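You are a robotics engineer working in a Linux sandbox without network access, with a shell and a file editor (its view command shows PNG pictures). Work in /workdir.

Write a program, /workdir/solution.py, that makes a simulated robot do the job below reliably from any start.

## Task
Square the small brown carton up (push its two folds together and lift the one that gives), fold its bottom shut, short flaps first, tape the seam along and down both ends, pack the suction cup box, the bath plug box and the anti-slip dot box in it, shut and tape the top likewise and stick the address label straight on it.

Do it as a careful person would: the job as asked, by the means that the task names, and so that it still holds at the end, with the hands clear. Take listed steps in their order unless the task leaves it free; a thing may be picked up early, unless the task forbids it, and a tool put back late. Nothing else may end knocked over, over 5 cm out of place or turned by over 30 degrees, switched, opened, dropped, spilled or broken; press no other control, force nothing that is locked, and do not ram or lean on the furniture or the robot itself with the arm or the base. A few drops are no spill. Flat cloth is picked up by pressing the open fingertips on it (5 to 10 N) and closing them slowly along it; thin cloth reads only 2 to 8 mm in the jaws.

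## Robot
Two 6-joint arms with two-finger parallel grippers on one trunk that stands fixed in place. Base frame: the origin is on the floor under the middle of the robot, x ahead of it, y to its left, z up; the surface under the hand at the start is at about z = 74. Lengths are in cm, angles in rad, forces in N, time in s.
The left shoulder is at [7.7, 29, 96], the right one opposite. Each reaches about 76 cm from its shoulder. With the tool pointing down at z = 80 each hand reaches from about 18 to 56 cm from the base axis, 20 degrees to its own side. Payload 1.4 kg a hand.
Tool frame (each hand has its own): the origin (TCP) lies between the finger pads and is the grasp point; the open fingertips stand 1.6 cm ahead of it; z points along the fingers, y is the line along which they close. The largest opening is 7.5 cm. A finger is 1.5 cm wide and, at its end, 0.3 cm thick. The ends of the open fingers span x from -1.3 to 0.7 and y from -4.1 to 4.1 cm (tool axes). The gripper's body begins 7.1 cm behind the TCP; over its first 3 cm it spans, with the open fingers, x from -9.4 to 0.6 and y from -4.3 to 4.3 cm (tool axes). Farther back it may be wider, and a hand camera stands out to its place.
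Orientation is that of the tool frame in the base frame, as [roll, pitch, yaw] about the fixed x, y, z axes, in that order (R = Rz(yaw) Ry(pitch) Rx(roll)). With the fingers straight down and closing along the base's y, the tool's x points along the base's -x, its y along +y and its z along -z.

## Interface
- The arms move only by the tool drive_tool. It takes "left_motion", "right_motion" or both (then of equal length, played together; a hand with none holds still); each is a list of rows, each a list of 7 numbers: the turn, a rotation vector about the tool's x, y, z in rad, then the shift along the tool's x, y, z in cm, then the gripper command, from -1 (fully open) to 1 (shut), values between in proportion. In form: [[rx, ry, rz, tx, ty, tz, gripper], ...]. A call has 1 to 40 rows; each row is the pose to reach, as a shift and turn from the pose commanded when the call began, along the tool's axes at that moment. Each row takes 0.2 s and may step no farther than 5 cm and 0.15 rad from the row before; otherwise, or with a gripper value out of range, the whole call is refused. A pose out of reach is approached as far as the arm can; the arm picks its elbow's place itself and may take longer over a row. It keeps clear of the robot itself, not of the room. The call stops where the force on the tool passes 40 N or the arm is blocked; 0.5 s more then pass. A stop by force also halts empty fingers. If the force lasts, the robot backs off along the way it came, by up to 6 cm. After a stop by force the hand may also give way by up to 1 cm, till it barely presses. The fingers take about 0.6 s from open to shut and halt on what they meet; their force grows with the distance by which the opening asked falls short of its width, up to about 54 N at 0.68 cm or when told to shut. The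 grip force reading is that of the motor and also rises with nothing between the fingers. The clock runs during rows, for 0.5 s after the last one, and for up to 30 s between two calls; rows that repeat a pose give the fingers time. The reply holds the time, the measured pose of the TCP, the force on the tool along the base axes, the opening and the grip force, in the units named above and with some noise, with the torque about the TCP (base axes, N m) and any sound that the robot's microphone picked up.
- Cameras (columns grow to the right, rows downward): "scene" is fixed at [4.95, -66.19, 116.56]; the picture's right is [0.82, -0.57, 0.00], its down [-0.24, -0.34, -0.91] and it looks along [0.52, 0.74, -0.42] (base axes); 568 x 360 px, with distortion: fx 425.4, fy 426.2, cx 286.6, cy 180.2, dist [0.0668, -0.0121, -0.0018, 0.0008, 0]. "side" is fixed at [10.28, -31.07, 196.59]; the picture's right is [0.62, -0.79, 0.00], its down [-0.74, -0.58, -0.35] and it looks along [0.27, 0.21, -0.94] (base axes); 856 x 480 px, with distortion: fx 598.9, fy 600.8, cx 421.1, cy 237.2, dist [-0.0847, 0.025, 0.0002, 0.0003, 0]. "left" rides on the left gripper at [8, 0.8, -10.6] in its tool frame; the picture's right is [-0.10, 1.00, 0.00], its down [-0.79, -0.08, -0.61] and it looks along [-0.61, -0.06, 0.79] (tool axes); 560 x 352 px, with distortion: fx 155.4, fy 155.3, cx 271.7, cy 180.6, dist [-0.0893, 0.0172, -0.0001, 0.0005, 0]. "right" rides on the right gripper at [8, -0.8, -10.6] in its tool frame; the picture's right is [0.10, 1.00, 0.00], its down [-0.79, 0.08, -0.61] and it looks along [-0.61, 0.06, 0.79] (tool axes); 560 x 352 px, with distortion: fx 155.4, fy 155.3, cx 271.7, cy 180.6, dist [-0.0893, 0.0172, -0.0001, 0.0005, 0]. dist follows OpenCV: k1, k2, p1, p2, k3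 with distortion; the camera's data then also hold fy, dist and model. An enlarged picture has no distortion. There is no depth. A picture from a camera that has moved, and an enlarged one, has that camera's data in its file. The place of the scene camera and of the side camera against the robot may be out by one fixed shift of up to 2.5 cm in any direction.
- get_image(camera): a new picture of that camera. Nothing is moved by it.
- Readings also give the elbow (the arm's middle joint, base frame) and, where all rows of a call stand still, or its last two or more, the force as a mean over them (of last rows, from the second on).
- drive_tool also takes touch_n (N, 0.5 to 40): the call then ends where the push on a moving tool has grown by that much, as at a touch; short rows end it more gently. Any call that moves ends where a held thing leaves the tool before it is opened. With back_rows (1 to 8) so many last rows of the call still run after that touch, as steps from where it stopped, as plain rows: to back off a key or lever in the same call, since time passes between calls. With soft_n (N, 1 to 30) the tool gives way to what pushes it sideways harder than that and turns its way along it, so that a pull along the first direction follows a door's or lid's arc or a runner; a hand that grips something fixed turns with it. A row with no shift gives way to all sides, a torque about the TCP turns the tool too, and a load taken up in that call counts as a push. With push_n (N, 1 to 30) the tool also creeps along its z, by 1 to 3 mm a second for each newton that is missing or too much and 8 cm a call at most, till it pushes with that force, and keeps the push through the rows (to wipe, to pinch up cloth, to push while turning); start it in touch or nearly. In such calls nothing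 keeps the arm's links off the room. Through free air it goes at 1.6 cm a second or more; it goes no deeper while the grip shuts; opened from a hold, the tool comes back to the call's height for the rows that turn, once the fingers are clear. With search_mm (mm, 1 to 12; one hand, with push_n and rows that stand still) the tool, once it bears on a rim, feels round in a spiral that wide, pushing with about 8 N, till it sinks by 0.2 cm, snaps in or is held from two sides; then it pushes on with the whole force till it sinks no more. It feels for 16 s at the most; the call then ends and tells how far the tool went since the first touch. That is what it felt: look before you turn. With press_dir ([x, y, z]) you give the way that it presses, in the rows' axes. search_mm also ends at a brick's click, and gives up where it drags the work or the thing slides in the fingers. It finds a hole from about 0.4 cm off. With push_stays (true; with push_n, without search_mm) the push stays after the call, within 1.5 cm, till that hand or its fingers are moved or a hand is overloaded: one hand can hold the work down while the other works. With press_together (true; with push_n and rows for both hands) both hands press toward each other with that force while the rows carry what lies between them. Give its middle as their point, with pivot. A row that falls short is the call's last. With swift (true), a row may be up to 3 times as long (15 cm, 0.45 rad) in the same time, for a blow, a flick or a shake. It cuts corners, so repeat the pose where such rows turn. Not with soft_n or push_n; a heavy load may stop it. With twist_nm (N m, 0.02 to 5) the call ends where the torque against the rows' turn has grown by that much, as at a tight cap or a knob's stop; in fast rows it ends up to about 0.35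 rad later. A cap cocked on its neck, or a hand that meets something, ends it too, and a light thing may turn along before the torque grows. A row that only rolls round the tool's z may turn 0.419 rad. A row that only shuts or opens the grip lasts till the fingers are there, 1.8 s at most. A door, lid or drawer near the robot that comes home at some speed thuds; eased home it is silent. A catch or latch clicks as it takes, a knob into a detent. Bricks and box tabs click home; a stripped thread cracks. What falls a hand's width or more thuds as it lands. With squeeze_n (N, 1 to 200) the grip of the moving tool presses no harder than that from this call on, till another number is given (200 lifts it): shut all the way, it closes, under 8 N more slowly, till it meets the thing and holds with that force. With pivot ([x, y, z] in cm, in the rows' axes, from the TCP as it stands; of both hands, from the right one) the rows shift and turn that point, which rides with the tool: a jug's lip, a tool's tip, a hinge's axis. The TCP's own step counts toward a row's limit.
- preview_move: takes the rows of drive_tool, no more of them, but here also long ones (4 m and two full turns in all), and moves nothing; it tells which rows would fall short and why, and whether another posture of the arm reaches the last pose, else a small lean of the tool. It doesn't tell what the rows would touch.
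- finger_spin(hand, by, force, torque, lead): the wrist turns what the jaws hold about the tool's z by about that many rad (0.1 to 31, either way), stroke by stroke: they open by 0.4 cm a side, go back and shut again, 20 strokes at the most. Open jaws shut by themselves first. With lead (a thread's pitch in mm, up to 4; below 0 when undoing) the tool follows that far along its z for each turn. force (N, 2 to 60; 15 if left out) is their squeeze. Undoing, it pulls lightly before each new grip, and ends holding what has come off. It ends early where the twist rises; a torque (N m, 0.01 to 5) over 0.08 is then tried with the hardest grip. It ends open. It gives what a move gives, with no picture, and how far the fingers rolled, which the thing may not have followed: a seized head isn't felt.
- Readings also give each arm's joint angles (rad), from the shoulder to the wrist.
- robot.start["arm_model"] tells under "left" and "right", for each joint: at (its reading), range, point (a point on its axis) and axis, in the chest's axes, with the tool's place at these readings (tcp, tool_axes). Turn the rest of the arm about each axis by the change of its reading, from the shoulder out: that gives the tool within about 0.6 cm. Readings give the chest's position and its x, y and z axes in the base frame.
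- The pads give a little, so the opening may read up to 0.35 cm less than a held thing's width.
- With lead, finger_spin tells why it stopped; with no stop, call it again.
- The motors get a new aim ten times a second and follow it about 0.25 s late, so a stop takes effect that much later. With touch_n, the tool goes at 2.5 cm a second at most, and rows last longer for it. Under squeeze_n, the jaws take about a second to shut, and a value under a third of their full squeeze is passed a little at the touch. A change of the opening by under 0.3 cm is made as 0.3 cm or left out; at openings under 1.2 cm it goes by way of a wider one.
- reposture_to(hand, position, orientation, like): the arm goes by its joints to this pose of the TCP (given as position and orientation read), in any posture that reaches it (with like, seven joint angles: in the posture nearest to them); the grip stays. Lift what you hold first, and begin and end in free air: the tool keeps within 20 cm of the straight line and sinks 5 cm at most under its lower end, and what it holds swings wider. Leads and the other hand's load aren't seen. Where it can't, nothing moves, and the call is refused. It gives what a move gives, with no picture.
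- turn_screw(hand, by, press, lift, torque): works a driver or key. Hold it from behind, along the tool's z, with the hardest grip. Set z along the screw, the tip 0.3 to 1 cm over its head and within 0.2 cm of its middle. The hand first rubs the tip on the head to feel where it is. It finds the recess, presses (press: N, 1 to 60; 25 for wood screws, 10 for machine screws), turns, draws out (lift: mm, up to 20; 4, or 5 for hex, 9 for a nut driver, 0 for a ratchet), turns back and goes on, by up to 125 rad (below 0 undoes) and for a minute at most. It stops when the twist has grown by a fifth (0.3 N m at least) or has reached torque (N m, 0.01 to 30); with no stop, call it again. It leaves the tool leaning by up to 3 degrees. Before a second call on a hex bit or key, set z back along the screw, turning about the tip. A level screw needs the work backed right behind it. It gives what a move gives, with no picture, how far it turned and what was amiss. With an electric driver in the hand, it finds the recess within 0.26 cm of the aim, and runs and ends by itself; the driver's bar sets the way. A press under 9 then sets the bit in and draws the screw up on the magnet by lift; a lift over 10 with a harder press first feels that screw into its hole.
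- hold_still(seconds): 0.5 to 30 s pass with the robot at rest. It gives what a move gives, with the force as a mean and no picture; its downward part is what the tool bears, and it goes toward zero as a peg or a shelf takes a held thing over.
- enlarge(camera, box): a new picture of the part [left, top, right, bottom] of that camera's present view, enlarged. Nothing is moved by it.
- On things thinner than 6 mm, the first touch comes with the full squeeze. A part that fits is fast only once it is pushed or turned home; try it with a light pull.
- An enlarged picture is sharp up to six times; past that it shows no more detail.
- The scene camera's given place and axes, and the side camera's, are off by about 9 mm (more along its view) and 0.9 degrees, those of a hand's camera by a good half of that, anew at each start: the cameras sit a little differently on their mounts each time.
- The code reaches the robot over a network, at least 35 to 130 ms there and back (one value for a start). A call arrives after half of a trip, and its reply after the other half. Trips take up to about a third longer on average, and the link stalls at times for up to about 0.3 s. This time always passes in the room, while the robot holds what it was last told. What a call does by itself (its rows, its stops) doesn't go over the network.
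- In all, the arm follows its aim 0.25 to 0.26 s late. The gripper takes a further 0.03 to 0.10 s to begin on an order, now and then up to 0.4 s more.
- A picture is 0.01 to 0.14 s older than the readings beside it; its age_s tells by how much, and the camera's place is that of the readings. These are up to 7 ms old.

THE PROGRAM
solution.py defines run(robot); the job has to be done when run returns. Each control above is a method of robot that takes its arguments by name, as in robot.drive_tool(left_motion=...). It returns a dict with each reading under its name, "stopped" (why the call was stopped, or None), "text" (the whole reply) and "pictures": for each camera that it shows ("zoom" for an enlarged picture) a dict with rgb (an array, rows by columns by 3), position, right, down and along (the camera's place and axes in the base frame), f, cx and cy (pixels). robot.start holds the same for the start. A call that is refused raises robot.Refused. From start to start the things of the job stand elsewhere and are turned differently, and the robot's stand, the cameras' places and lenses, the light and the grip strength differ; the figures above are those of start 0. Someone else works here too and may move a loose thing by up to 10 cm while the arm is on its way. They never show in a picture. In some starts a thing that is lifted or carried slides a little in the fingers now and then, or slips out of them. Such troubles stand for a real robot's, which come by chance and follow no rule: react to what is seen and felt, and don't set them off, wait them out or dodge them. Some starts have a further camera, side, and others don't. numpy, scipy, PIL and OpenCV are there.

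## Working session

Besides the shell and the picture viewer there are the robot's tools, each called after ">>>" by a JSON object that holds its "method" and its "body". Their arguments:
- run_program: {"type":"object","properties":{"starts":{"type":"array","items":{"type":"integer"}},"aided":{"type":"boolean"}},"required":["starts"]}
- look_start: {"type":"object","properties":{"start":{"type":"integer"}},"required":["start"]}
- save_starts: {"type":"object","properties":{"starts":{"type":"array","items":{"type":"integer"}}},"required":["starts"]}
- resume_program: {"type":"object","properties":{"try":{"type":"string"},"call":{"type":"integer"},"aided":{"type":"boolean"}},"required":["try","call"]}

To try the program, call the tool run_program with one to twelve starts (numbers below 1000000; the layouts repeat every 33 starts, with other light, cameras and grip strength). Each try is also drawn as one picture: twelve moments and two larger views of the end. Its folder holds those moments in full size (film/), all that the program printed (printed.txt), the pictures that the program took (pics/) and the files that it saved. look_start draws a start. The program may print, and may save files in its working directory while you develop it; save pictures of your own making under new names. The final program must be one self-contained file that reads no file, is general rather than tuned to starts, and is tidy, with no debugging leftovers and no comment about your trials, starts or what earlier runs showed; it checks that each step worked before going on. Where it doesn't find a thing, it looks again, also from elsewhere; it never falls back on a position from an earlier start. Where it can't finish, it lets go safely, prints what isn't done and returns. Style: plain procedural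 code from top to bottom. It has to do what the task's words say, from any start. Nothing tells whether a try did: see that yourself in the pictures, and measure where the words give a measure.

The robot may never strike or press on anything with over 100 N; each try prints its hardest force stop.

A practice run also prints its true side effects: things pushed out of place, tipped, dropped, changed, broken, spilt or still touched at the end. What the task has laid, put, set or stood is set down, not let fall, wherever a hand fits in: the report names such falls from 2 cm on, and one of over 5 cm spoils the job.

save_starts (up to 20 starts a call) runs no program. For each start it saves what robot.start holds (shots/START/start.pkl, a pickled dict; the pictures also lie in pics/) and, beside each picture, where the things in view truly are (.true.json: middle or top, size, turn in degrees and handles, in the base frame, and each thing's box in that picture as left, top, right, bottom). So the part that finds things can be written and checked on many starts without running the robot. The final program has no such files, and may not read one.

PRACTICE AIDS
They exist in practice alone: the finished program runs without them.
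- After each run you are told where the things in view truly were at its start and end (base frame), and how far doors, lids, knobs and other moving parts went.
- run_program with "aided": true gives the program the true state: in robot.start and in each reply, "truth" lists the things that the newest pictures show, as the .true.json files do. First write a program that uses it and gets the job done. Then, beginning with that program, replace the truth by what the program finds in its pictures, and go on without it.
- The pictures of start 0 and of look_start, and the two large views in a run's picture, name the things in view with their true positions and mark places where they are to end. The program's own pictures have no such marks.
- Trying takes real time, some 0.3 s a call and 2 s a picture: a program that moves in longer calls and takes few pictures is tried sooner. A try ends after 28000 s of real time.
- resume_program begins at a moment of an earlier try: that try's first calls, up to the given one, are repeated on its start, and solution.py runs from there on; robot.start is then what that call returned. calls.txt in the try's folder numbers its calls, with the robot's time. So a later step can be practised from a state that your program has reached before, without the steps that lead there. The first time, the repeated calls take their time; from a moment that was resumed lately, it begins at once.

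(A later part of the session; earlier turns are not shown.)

```bash
cd /workdir && cat sweep13.txt | cut -c1-150; cat src/10_carton.py src/40_fold.py src/65_pack.py
```

```text
3 OK t688 cpu 26 pinch 2 pass 7 gun 2
4 OK t674 cpu 26 pinch 2 pass 5 gun 2
6 OK t662 cpu 26 pinch 2 pass 5 gun 2
7 OK t683 cpu 30 pinch 2 pass 6 gun 2
8 OK t665 cpu 78 pinch 2 pass 5 gun 2
10 OK t682 cpu 85 pinch 2 pass 6 gun 2
11 OK t757 cpu 156 pinch 2 pass 8 gun 2
12 OK t641 cpu 127 pinch 2 pass 3 gun 1
13 OK t676 cpu 55 pinch 2 pass 6 gun 2
14 OK t734 cpu 48 pinch 2 pass 7 gun 2
15 OK t686 cpu 35 pinch 2 pass 6 gun 2
16 OK t656 cpu 29 pinch 2 pass 5 gun 2
17 OK t689 cpu 40 pinch 2 pass 7 gun 2
18 OK t667 cpu 39 pinch 2 pass 6 gun 2
19 OK t669 cpu 71 pinch 2 pass 6 gun 2
21 OK t676 cpu 30 pinch 2 pass 6 gun 2
22 OK t669 cpu 73 pinch 2 pass 6 gun 2
24 OK t688 cpu 58 pinch 2 pass 7 gun 2
25 OK t662 cpu 109 pinch 2 pass 5 gun 2
26 OK t719 cpu 55 pinch 2 pass 7 gun 2
27 OK t679 cpu 40 pinch 2 pass 6 gun 2
28 OK t753 cpu 61 pinch 2 pass 9 gun 2
30 OK t702 cpu 50 pinch 2 pass 7 gun 2
31 OK t697 cpu 33 pinch 2 pass 6 gun 2
# ---------------------------------------------------------------- the things on the table
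# A thing is a set of coloured blocks (pose, half sizes, colour) that depends on a few numbers, first of all x, y and turn.

TABLE = 74.0


def sin(degrees):
    return math.sin(math.radians(degrees))


def cos(degrees):
    return math.cos(math.radians(degrees))


def yaw_of(v):
    return math.degrees(math.atan2(v[1], v[0]))


def block(T, size, kind=""):
    return T, np.asarray(size, float) / 2, kind


def ring(T, inner, outer, height, kind):
    """A twelve-sided stand-in for a ring."""
    middle = frame(None, ((inner + 0.99 * outer) / 2, 0, 0))
    return [block(T @ frame(turn(UP, a)) @ middle, (0.99 * outer - inner, 0.53 * outer, height), kind) for a in range(0, 360, 30)]


def on_table(numbers, height=0.0):
    return frame(turn(UP, numbers[2]), (numbers[0], numbers[1], TABLE + height))


def add_thing(name, shape, numbers):
    S["things"][name] = dict(shape=shape, numbers=np.array(numbers, float))


def numbers_of(name):
    return S["things"][name]["numbers"]


def parts_of(name, numbers=None):
    return S["things"][name]["shape"](numbers_of(name) if numbers is None else numbers)


GOODS = {"suction cup box": ("blue", (10, 5.2, 3.6)), "bath plug box": ("yellow", (7.5, 5.5, 3)), "anti-slip dot box": ("green", (13, 4.5, 2.6))}


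def goods_shape(name):
    kind, size = GOODS[name]
    return lambda numbers: [block(on_table(numbers, size[2] / 2), size, kind)]


# The carton's frame: origin in the middle of the tube, z toward the end that is worked on next, x toward the long wall
# that is the far one when it stands. Its numbers: x, y, turn, the angle of its corners, those of the upper flaps and its tilt.

LONG, WIDE, HIGH, FLAP, CARD = 22.0, 15.0, 10.1, 7.6, 0.35
FAR, NEAR, LEFT, RIGHT = SIDES = range(4)
STANDING, LYING, UPSIDE_DOWN = 0, -90, -180
PLACE, THETA, FLAPS, LONG_FLAPS, SHORT_FLAPS, TILT = slice(3), 3, slice(4, 8), slice(4, 6), slice(6, 8), 8


def wall(side, theta):
    """Middle of a wall, its direction round the tube, its outward normal, half its length and half its height."""
    across, sign = vec(sin(theta), -cos(theta), 0), 1 if side in (FAR, LEFT) else -1
    if side in (FAR, NEAR):
        normal = vec(sign, 0, 0)
        return sign * across * WIDE / 2 + normal * CARD / 2, vec(0, 1, 0), normal, LONG / 2, HIGH / 2
    normal = sign * vec(cos(theta), sin(theta), 0)
    return vec(0, sign * LONG / 2, 0) + normal * CARD / 2, across, normal, WIDE / 2, HIGH / 2 - CARD


def flap(side, theta, angle, end=1):
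    """Middle of a flap's hinge, the hinge's direction, the flap's direction, its outward normal and half its width."""
    middle, along, normal, half, high = wall(side, theta)
    out = UP * end
    return middle + out * high, along, out * cos(angle) - normal * sin(angle), normal * cos(angle) + out * sin(angle), half - 0.45


def carton_blocks(C, theta, angles=(0, 0, 0, 0), without=None):
    blocks = []
    for side in SIDES:
        middle, along, normal, half, high = wall(side, theta)
        blocks.append(block(C @ frame(np.column_stack([along, normal, cross(along, normal)]), middle), (2 * (half + CARD), CARD, 2 * high), "card"))
        for end, angle in [(-1, S["lower flaps"])] + [(1, angles[side])] * (side != without):
            hinge, along, out, normal, half = flap(side, theta, angle, end)
            blocks.append(block(C @ frame(np.column_stack([along, out, cross(along, out)]), hinge + out * FLAP / 2), (2 * half, FLAP, CARD), "card"))
    return blocks


def carton_corners(theta):
    low = HIGH / 2 + (CARD / 2 if S["lower flaps"] else FLAP)
    return np.array([(x * (WIDE / 2 * sin(theta) + CARD), y * (LONG / 2 + CARD) - x * WIDE / 2 * cos(theta), z)
                     for x in (-1, 1) for y in (-1, 1) for z in (-low, HIGH / 2 + FLAP)])


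def resting(place, tilt, theta, hover=0.0):
    """The carton's frame with its lowest corner on the table."""
    R = turn(UP, place[2]) @ turn((0, 1, 0), tilt)
    return frame(R, (place[0], place[1], TABLE + hover - (carton_corners(theta) @ R[2]).min()))


def bulk(C, theta):
    """One block round the carton."""
    corners = carton_corners(theta)
    return block(C @ frame(None, corners.mean(axis=0)), np.ptp(corners, axis=0))


def carton_shape(numbers):
    return carton_blocks(resting(numbers, numbers[TILT], numbers[THETA]), numbers[THETA], numbers[FLAPS])


def carton():
    """The carton's frame and the angle of its corners."""
    numbers = numbers_of("carton")
    return resting(numbers, numbers[TILT], numbers[THETA]), numbers[THETA]


def carton_but(which, values):
    """The carton's numbers with some of them changed."""
    numbers = numbers_of("carton").copy()
    numbers[which] = values
    return numbers
# ---------------------------------------------------------------- folding the flaps


def on_flap(C, theta, side, angle, along=0.0, off=0.3):
    """A point on a flap's outer face and the way to push it shut."""
    hinge, axis, out, normal, _ = flap(side, theta, angle)
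    radius = np.interp(angle, (40, 90, 130), (6.2, 5.0, 5.9))
    return at(C, hinge + out * radius + normal * off + axis * along), -C[:3, :3] @ normal


def sides_for(C, theta, sides):
    """Which hand takes which of two opposite flaps."""
    return dict(zip(HANDS, sorted(sides, key=lambda side: -at(C, wall(side, theta)[0]) @ vec(0.2, 1, 0))))


def push_flaps(robot, pose, angles, force):
    """Fold two flaps toward each other; `pose` gives a hand's pose, its touching point and the way to push at an angle."""
    forces = dict.fromkeys(HANDS, force)
    for angle in angles:
        for _ in range(3):
            wanted = {hand: pose(hand, angle) for hand in HANDS}
            share = np.interp(angle, (0, 30, 90), (0, 0.7, 1))
            move_both(robot, *[[bearing(hand, T, way * forces[hand] * share, point)] for hand, (T, point, way) in wanted.items()], cm=1.2)
            lags = {hand: (at(T, point) - at(S["pose"][hand], point)) @ way for hand, (T, point, way) in wanted.items()}
            forces = {hand: float(np.clip(forces[hand] + 2.0 * lags[hand], 2.0, 16.0)) for hand in HANDS}
            flap_state(robot, angle, lags, forces)  #DEV
            if sum(lags.values()) < 1.6:
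                break


def short_flap_pose(C, theta, side, hold, angle, off=0.3):
    """The open hand folds a short flap with its inner finger; the outer one ends outside the wall."""
    along, sign, splay, lean_high, lean_low = hold
    point, way = on_flap(C, theta, side, angle, along, off)
    _, axis, normal, _, _ = wall(side, theta)
    axis, normal = C[:3, :3] @ axis, C[:3, :3] @ normal
    lean = np.interp(angle, (45, 120), (lean_high, lean_low))
    z = -UP * cos(lean) - sign * axis * sin(lean) - normal * sin(splay)
    T = tool(point, z, cross(normal, z) * np.sign(cross(normal, z) @ axis) * sign)
    finger = vec(0, -3.9 * np.sign(T[:3, 1] @ normal), 1.6)
    return tip_at(point, T[:3, :3], finger), finger, way


def plan_short_flaps(C, theta):
    """The hold of each hand with the most room to spare, and that room."""
    who, far, best = sides_for(C, theta, (LEFT, RIGHT)), fixtures(), (-9.0, None)
    angles = (0, 45, 90, 130)
    near = [packed(carton_blocks(C, theta, (0, 0, a, a))) for a in angles]
    for along in (-3.5, 3.5):
        found = {}
        for hand, side in who.items():
            options = []
            for sign in (1, -1):
                for splay in (0, 12):
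                    def spare(lean, keys):
                        return min(margin(hand, short_flap_pose(C, theta, side, (along, sign, splay, lean, lean), angles[k], 2.5 if k == 0 else 0.8)[0],
                                          far, near[k], 7.5, FINGERS) for k in keys)
                    high = max((min(spare(lean, (0, 1)), 1.5) - abs(lean) / 100, lean) for lean in range(-40, 41, 10))
                    low = max((min(spare(lean, (2, 3)), 1.5) - abs(lean) / 100, lean) for lean in range(-20, 21, 5))
                    options.append((min(high[0], low[0]) - splay / 100, (along, sign, splay, high[1], low[1])))
            found[hand] = max(options)
        worth = min(worth for worth, _ in found.values())
        if worth > best[0]:
            best = worth, {hand: hold for hand, (_, hold) in found.items()}
    return best


def fold_short_flaps(robot):
    """Fold both short flaps in and squeeze each against its wall, so that they stay down."""
    who = sides_for(*carton(), (LEFT, RIGHT))
    worth, holds = plan_short_flaps(*carton())
    log("! short", float(worth), *holds.values())  #DEV

    def pose(hand, angle, off=0.3):
        return short_flap_pose(*carton(), who[hand], holds[hand], angle, off)

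    travel_both(robot, {hand: pose(hand, 0, 2.5)[0] for hand in HANDS}, dict.fromkeys(HANDS, OPEN))
    confirm(robot, "carton")
    push_flaps(robot, pose, (15, 30, 45, 60, 75, 90, 110, 130), 6.0)
    pressed = {hand: bearing(hand, pose(hand, 130)[0], -UP * 3) for hand in HANDS}
    drive(robot, {hand: line(S["aim"][hand], pressed[hand], least=8) for hand in HANDS}, dict.fromkeys(HANDS, gap_command(2.3 if S["lower flaps"] else 1.7)), squeeze_n=30)
    wait(robot, 4)
    carton_state(robot, "pinched"); state(robot)  #DEV
    drive(robot, {hand: [pose(hand, 130)[0]] * 3 for hand in HANDS}, dict.fromkeys(HANDS, OPEN), squeeze_n=200)
    move_both(robot, *[[pose(hand, angle)[0] for angle in (110, 90, 70, 50)] for hand in HANDS], cm=1.5)
    numbers_of("carton")[SHORT_FLAPS] = 92
    look(robot, "carton", [carton_but(SHORT_FLAPS, angles) for angles in ((20, 20), (92, 20), (20, 92))])
    if numbers_of("carton")[SHORT_FLAPS].min() < 65:
        raise Failed("the short flaps do not stay down")


def palm_pose(C, theta, side, hold, angle, off=0.3):
    """The open hand leans away from a flap: its upper fingertip folds the flap, its lower one comes to rest on the wall."""
    sign, splay, lean = hold
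    point, way = on_flap(C, theta, side, angle, 0, off)
    axis, normal = (C[:3, :3] @ v for v in wall(side, theta)[1:3])
    y = sign * (normal * cos(splay) - UP * sin(splay))
    z = -(UP * cos(splay) + normal * sin(splay)) * cos(lean) + axis * sin(lean)
    finger = vec(0, -sign * (palm_gap(splay) + 0.3) / 2, 1.6)
    return tool(point, z, cross(y, z), finger), finger, way


def palm_gap(splay):
    return min(7.5, 4.9 / cos(splay) - 0.3)


def plan_long_flaps(C, theta):
    """The hold of each hand with the most room to spare, and that room."""
    who, far, found = sides_for(C, theta, (FAR, NEAR)), fixtures(), {}
    stages = [(angle, off, packed(carton_blocks(C, theta, (angle, angle, 90, 90)))) for angle, off in ((0, 2.8), (45, 0.3), (90, 0))]
    for hand, side in who.items():
        options = []
        for hold in product((1, -1), (30, 35, 40, 45, 50), range(-60, 61, 10)):
            spare = min(margin(hand, palm_pose(C, theta, side, hold, angle, off)[0], far, near, palm_gap(hold[1])) for angle, off, near in stages)
            if spare > -1:
                T, finger, _ = palm_pose(C, theta, side, hold, 90)
                spare = min(spare, margin(hand, bearing(hand, T, -UP * 10, finger), far, None, 7.5) - 0.5)
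            options.append((min(spare, 1.5) - abs(hold[2]) / 150 + (hold[1] - 50) / 30, hold))
        found[hand] = max(options)
    return min(worth for worth, _ in found.values()), {hand: hold for hand, (_, hold) in found.items()}


def fold_long_flaps(robot):
    """Crease both long flaps shut; they spring half open again. A hand whose flap is creased already backs the carton up."""
    who = sides_for(*carton(), (FAR, NEAR))
    worth, holds = plan_long_flaps(*carton())
    log("! long", float(worth), *holds.values())  #DEV

    def pose(hand, angle, off=0.3):
        return palm_pose(*carton(), who[hand], holds[hand], angle, off)

    def pushing(hand, angle):
        T, finger, way = pose(hand, angle)
        return (T, finger, way) if numbers_of("carton")[FLAPS][who[hand]] < 33 else (pose(hand, 92)[0], finger, way * vec(1, 1, 0) - UP)

    travel_both(robot, {hand: pose(hand, 0, 2.8)[0] for hand in HANDS}, {hand: gap_command(palm_gap(holds[hand][1])) for hand in HANDS})
    confirm(robot, "carton")
    push_flaps(robot, pushing, (10, 22, 35, 48, 60, 72, 84, 94, 96), 7.0)
    wait(robot, 3)
    carton_state(robot, "pressed")  #DEV
    move_both(robot, *[[pose(hand, *step)[0] for step in ((90, 0.3), (65, 0.6), (35, 1), (0, 1))] for hand in HANDS], cm=1.0)
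    numbers_of("carton")[LONG_FLAPS] = 50
    look(robot, "carton", [carton_but(LONG_FLAPS, angles) for angles in ((45, 10), (10, 45))])
    if numbers_of("carton")[LONG_FLAPS].min() < 33:
        raise Failed("the long flaps do not stay half shut")
# ---------------------------------------------------------------- packing
# The short flaps swing deep into the carton's ends, so the highest box is pushed to the middle of the near wall, the others go along the far one.

PACKING = {  # how far across and along the carton a box lies, the hand's tilt toward the arm, and the grip's place and lean along the box
    "suction cup box": (-0.8, 0.0, 7, 0.3, 4), "bath plug box": (4.1, 7.1, 22, -3.0, 21), "anti-slip dot box": (3.9, -4.4, 18, 4.5, 7)}


def packing_grip(name, sign):
    return box_grip(name, sign, *PACKING[name][3:], 0)


def stowing(C, hand, name, way):
    """A box's foot on its way in: over the carton, inside it, over its place and there."""
    (across, along, tilt, _, _), out = PACKING[name], np.sign(C[:3, 0] @ (C[:3, 3] - ARM_BASE[hand]))
    raised = GOODS[name][1][1] / 2 * sin(abs(tilt))
    steps = ((0, 0.7 * along, 19, 0), (0, 0.75 * along, 7, 0), (across, along, 4.8 - 3 * raised, tilt), (across, along, raised + 0.2, tilt))
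    return [C @ frame(turn((0, -out, 0), tilt) @ turn(UP, 90 * way), (out * x, way * y, z + 1.5 * CARD - HIGH / 2)) for x, y, z, tilt in steps]


def plan_stowing(C):
    """The room to spare for the hand that reaches best into the carton, that hand, and the end that its camera is to face."""
    far, near, options = fixtures(), packed(carton_blocks(C, 90)), []
    for hand, way in product(HANDS, (1, -1)):
        poses = [F @ packing_grip(name, 1) for name in PACKING for F in stowing(C, hand, name, way)]
        spare = min(margin(hand, T, far) for T in poses)
        options.append((min([spare] + [margin(hand, T, far, near, 5.0, FINGERS) + 1 for T in poses if spare > 0]), hand, way))
    return max(options)


def packing_hold(hand, name, place, far):
    """The room to spare for taking a box from a place into the carton, and the way round that gives it."""
    return max((grip_room(hand, name, place, packing_grip(name, sign), far), sign) for sign in (1, -1))


def in_carton(name):
    return (np.abs(at(inv(carton()[0]), on_table(numbers_of(name))[:3, 3])[:2]) < (WIDE / 2, LONG / 2)).all()


def lower_box(robot, hand, poses):
    """Take a held box down to the carton's floor; gives the way back."""
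    for _ in range(3):
        look(robot, "carton", free=[other(hand)])
        see_grip(robot, hand)
        *way_in, place = poses()
        move(robot, hand, *way_in, cm=1.5)
        settle(robot, hand, way_in[-1], 0.3)
        sag = S["aim"][hand][:3, 3] - way_in[-1][:3, 3]
        move(robot, hand, shifted(place, sag), bearing(hand, shifted(place, sag), -UP * 3), cm=1.0)
        log("  lowered", (S["pose"][hand] - place)[:3, 3]); boxes_state(robot)  #DEV
        if S["pose"][hand][2, 3] < place[2, 3] + 1.2:
            move(robot, hand, shifted(place, sag))
            return [shifted(place, sag + UP * 4)] + way_in[1::-1]
        move(robot, hand, *way_in[::-1], cm=1.5)
    raise Failed("the box does not reach the carton's floor")


def nudge_box(robot, hand, name, way):
    """Push the box that was just let go against the near wall with the shut fingers."""
    C, (_, wide, high) = carton()[0], GOODS[name][1]
    T, out = stowing(C, hand, name, way)[-1] @ packing_grip(name, 1), C[:3, 0] * np.sign(C[:3, 0] @ (C[:3, 3] - ARM_BASE[hand]))

    def tips(across, height):
        return tip_at(C[:3, 3] + out * across + C[:3, 1] * 0.8 * way + UP * (high + height + 1.5 * CARD - HIGH / 2), T[:3, :3])

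    behind = (at(S["pose"][hand], TIP) - C[:3, 3]) @ out + wide / 2 + 1.3
    move(robot, hand, shifted(S["aim"][hand], UP * 0.5), tips(0, 2), grip=SHUT, cm=0.5)
    settle(robot, hand, tips(behind, 1.5), 0.3)
    move(robot, hand, shifted(S["aim"][hand], -UP * 3.3), tips(wide + 0.4 - WIDE / 2, -1.8), cm=0.8)
    boxes_state(robot)  #DEV
    move(robot, hand, tips(0, -1), tips(0, 3), cm=1.5)


def pack_box(robot, name):
    look(robot, name, free=() if in_carton(name) else HANDS)
    if not in_carton(name):
        make_workable(robot, PACKING_NEEDS)
        (_, hand, way), far = plan_stowing(carton()[0]), room(name)
        if packing_hold(hand, name, numbers_of(name), far)[0] < 0.5:
            pass_box(robot, name, lambda place: max(0, packing_hold(hand, name, place, far)[0] - 1))
        sign = packing_hold(hand, name, numbers_of(name), far)[1]
        take(robot, hand, name, packing_grip(name, sign))

        def poses():
            return [F @ frame(turn(UP, 90 - 90 * sign)) @ grip_of(hand) for F in stowing(carton()[0], hand, name, way)]

        make_way(robot, hand, *poses())
        travel(robot, hand, poses()[0])
        way_out = lower_box(robot, hand, poses)
        release(robot, hand, GOODS[name][1][1] + 0.8)
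        move(robot, hand, way_out[0], cm=1)
        if PACKING[name][0] < 0:
            nudge_box(robot, hand, name, way)
        move(robot, hand, *way_out[1:], cm=2)
        look(robot, name, free=())
        if not in_carton(name):
            raise Failed("the %s is not in the carton" % name)
    del S["things"][name]
    snap(robot, "in", cams=HANDS); boxes_state(robot)  #DEV
```

```bash
cd /workdir && awk '/==== 6 /,0' runs/070_start135/log.txt | cut -c1-200 | head -90
```

```text
! ==== 6 pack the suction cup box t478 ck s6 call 247
! places 30 [42. -6. 52.] 6.0 [42. -8. 46.] 5.9
! pinch 6.4 right [0, -3.5, -15, 1] 15 [ 42. -10.  52.]
#254 t500 pinched R p[ 39.5 -13.   91.8] e[0.5 0.  0.8] a1.3 F[ 1  0 -1] g0.2
#255 t504 set R p[49.7 -5.7 90.6] e[0.3 0.2 0.4] a1.0 F[5 2 5] g0.2
   wall 93 |   1   1   1  -0 | [ 42.5 -10.   79.2] yaw 52 tip 0
#261 see carton [42.4 -9.8] [51. 93.  0.  1.  1.  1.  0.] err [-0.1  0.2] [-1  0 -1  0  0  1] s87 n245 d0.11 [80, 60]
#266 see carton [42.4 -9.9] [52. 93.  0.  5.  1.  2.  0.] err [-0.1  0.2] [-1  0 -1  4  0  0] s95 n238 d0.10 [87, 64]
! shift suction cup box right spare 2.0 bonus -0.2 [  35.   14. -149.] [ 35. -49. 180.]
#272 see suction [35.  14.8] [-151.] err [0.  0.8] [-2] s70 n74 d0.18
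#275 t531 gripped R p[35.4 15.2 77.4] e[0.4 0.4 0.2] a1.2 F[-2 -1  0] g5.1
#287 see suction [ 34.6 -48.7] [-181.] err [-0.4  0.1] [-1] s96 n25 d0.23
#294 t558 gripped R p[ 33.9 -48.6  77. ] e[-0.3  0.3 -0.4] a0.7 F[0 0 1] g5.1
#300 see in hand [0.  0.2] [ 0.  -0.1  0.   0.2] s67 n45 d1.36
  lowered [-0.32 -0.02  0.07]
  boxes suct [-1.3  0.2 -2.4] 1
  boxes suct [-4.9 -0.1 -2.7] -0
#316 see suction [ 42.1 -10.3] [-38.] err [2.9 4. ] [-1] s7 n30 d1.62
  boxes suct [-4.9 -0.1 -2.7] -0
! ==== 7 pack the bath plug box t586 ck s7 call 318
! shift bath plug box left spare 2.0 bonus -0.2 [53. 26.  1.] [ 50.   5. 330.]
#327 t599 gripped L p[52.9 26.4 76.4] e[ 0.  -0.1 -0.1] a0.3 F[1 0 2] g5.4
#337 see bath pl [49.8  4.8] [-30.] err [-0.1 -0.1] [0] s92 n24 d0.22
#345 see bath pl [49.7  5.7] [-30.] err [-0.2  0.8] [0] s44 n27 d0.23
#348 t633 gripped R p[47.1  7.1 76.3] e[ 0.  -0.1 -0.2] a0.4 F[0 2 2] g5.4
#354 see in hand [-0.  -0.8] [ 0.1  0.2  0.  -0.1] s70 n37 d2.90
  lowered [0.06 0.71 0.47]
  boxes suct [-4.5 -0.1 -2.3] -0 bath [ 4.  -6.7 -1.1] 3
#367 see bath pl [ 50.6 -10.5] [-36.] err [0.  0.6] [3] s8 n13 d1.71
  boxes suct [-4.9 -0.4 -2.7] 1 bath [ 4.8 -6.8 -3. ] -0
! ==== 8 pack the anti-slip dot box t653 ck s8 call 369
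! shift anti-slip dot box left spare 1.8 bonus 0.0 [ 38.  26. 141.] [ 35.  11. 180.]
#377 t665 gripped L p[37.6 26.7 76.3] e[-0.3  0.2 -0.1] a0.6 F[-1 -1  0] g4.4
#396 t692 gripped R p[29.9 11.7 76.3] e[ 0.   0.2 -0. ] a0.5 F[1 1 0] g4.4
#402 see in hand [ 0.  -0.1] [-0.  -0.   0.  -0.1] s57 n30 d2.11
  lowered [-0.62 -0.45 -0.68]
  boxes suct [-4.9 -0.4 -2.7] 1 bath [ 4.8 -6.8 -3. ] -0 anti [ 2.2  4.3 -2.6] 2
#414 see anti-sl [41.1 -5. ] [-39.] err [-0.3  0.5] [-1] s48 n25 d0.39
  boxes suct [-4.9 -0.4 -2.7] 1 bath [ 4.8 -6.8 -3. ] -0 anti [ 3.4  3.9 -3.2] 1
! ==== 9 fold the short top flaps t715 ck s9 call 416
! short 1.36 (-3.5, -1, 0, 0, 0) (-3.5, -1, 0, 10, 0)
  flap 15: 1 1 10 10 lag [0.2 0.2] F [6.5 6.4] [ 0.2 -0.2]
  flap 30: 1 1 27 26 lag [-0.   0.1] F [6.4 6.6] [ 0.2 -0.2]
  flap 45: 1 1 42 45 lag [ 0.1 -0.2] F [6.6 6.3] [ 0.2 -0.2]
  flap 60: 1 1 61 60 lag [-0.3 -0.2] F [6.  5.8] [ 0.2 -0.2]
  flap 75: 0 0 77 79 lag [-0.4 -0.5] F [5.3 4.8] [ 0.2 -0.2]
  flap 90: 0 0 94 94 lag [-0.5 -0.4] F [4.2 3.9] [ 0.2 -0.2]
  flap 110: -99 0 113 109 lag [-0.4 -0. ] F [3.4 3.8] [ 0.2 -0.2]
  flap 130: -99 0 132 132 lag [-0.4 -0.3] F [2.6 3.2] [ 0.2 -0.2]
  pinched wall 93 |   ?   0 149 144 | [ 42.4 -10.5  79.2] yaw 51 tip 0
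#432 t741  L p[32.5 -6.8 81.9] e[ 0.7 -0.8  1. ] a2.5 F[0 0 2] g2.5 R p[ 47.5 -19.4  81.8] e[-0.3  0.2  0.7] a0.3 F[1 0 3] g3.0
#438 see carton [ 42.4 -10.2] [51. 93.  3. -1. 20. 15. -0.] err [-0.   0.3] [  0   0   3  -2 -68 -71] s93 n276 d0.09 [83, 86, 86, 84]
!! FAILED fold the short top flaps the short flaps do not stay down
#446 see carton [ 42.2 -10.2] [51. 93.  2. -1. 27. 17. -0.] err [-0.2  0.3] [  0   0   2  -1 -62 -68] s94 n312 d0.09 [87, 86, 86, 87, 88, 71, 78, 59, 61, 35]
#446 see carton [ 42.2 -10.2] [51. 93.  2. -1. 30. 19. -0.] err [-0.2  0.3] [  0   0   2  -1 -58 -66] s93 n310 d0.09
! short 1.32 (-3.5, -1, 0, 0, 0) (-3.5, -1, 0, 10, 0)
#452 see carton [ 42.3 -10.3] [51. 93.  3. -0. 38. 15. -0.] err [-0.1  0.2] [ -1   0   2  -1 -50 -71] s85 n253 d0.09
  flap 15: 0 0 88 85 lag [-1.  -1.5] F [3.9 3. ] [ 0.1 -0.2]
  flap 30: 0 0 88 85 lag [-1.  -1.4] F [2. 2.] [ 0.1 -0.2]
  flap 45: 0 0 88 85 lag [-0.4 -1.1] F [2. 2.] [ 0.1 -0.2]
  flap 60: 0 0 88 85 lag [-0.4 -0.7] F [2. 2.] [ 0.1 -0.2]
  flap 75: 0 0 88 85 lag [-0.7 -0.7] F [2. 2.] [ 0.1 -0.2]
  flap 90: 0 0 96 92 lag [-0.6 -0.3] F [2. 2.] [ 0.1 -0.2]
  flap 110: -99 0 119 111 lag [-0.7 -0.1] F [2. 2.] [ 0.1 -0.2]
  flap 130: -99 0 135 131 lag [-0.4 -0.1] F [2. 2.] [ 0.1 -0.2]
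  pinched wall 93 |   ?   0 150 144 | [ 42.2 -10.4  79.2] yaw 51 tip 0
#462 t807  L p[32.5 -6.5 81.5] e[ 0.5 -0.6  0.5] a2.0 F[-2  1  3] g2.6 R p[ 47.3 -19.4  81.4] e[-0.6  0.3  0.3] a1.1 F[0 0 2] g3.2
#468 see carton [ 42.3 -10.2] [51. 93.  3. -1. 22. 18. -0.] err [-0.   0.3] [  0   0   2  -2 -68 -69] s94 n275 d0.10 [83, 87, 86, 84]
!! FAILED fold the short top flaps the short flaps do not stay down
#476 see carton [ 42.2 -10.2] [51. 93.  2. -1. 29. 22. -0.] err [-0.2  0.3] [  0   0   2  -1 -62 -65] s95 n309 d0.09 [89, 88, 89, 89, 90, 73, 82, 59, 61, 38]
#476 see carton [ 42.2 -10.2] [51. 93.  2. -1. 30. 22. -0.] err [-0.2  0.3] [  0   0   2  -1 -61 -65] s95 n308 d0.09
! short 1.31 (-3.5, -1, 0, 0, 0) (-3.5, -1, 0, 10, 0)
#482 see carton [ 42.2 -10.2] [51. 93.  2. -0. 30. 17. -0.] err [-0.1  0.2] [  0   0   2  -1 -60 -70] s85 n267 d0.09
  flap 15: 0 0 90 87 lag [-1.  -1.5] F [4.1 2.9] [ 0.1 -0.2]
  flap 30: 0 0 90 87 lag [-1.1 -1.4] F [2. 2.] [ 0.1 -0.2]
  flap 45: 0 0 90 87 lag [-0.4 -1.1] F [2. 2.] [ 0.1 -0.2]
  flap 60: 0 0 90 87 lag [-0.5 -0.5] F [2. 2.] [ 0.1 -0.2]
  flap 75: 0 0 90 87 lag [-0.6 -0.6] F [2. 2.] [ 0.1 -0.2]
  flap 90: 0 0 96 92 lag [-0.5 -0.3] F [2. 2.] [ 0.1 -0.2]
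  flap 110: 0 0 118 112 lag [-0.6 -0.2] F [2. 2.] [ 0.1 -0.2]
  flap 130: -99 0 136 131 lag [-0.5 -0.2] F [2. 2.] [ 0.1 -0.2]
  pinched wall 93 |   ?   0 150 144 | [ 42.2 -10.4  79.2] yaw 51 tip 0
#492 t872  L p[32.5 -6.5 81.5] e[ 0.6 -0.6  0.5] a2.1 F[-2  1  3] g2.6 R p[ 47.4 -19.3  81.5] e[-0.5  0.3  0.4] a1.0 F[ 0 -1  2] g3.2
#498 see carton [ 42.2 -10.1] [51. 93.  3. -1. 20. 22. -0.] err [-0.   0.3] [  0   0   2  -2 -72 -69] s92 n257 d0.09 [80, 85, 84, 82]
!! FAILED fold the short top flaps the short flaps do not stay down
#506 see carton [ 42.1 -10.2] [51. 93.  2.  0. 28. 22. -0.] err [-0.2  0.2] [  0   0   1   0 -64 -69] s96 n311 d0.10 [90, 88, 87, 90, 89, 74, 82, 61, 59, 39]
#506 see carton [ 42.  -10.2] [51. 93.  1.  0. 29. 22. -0.] err [-0.2  0.2] [  0   1   1   0 -63 -69] s96 n311 d0.10
! short 1.31 (-3.5, -1, 0, 0, 0) (-3.5, -1, 0, 10, 0)
#512 see carton [ 42.2 -10.2] [51. 93.  2. -0. 36. 17. -0.] err [-0.1  0.2] [ -1   0   2   0 -56 -74] s85 n273 d0.09
  flap 15: 0 0 92 91 lag [-1.  -1.5] F [4. 3.] [ 0.1 -0.2]
```

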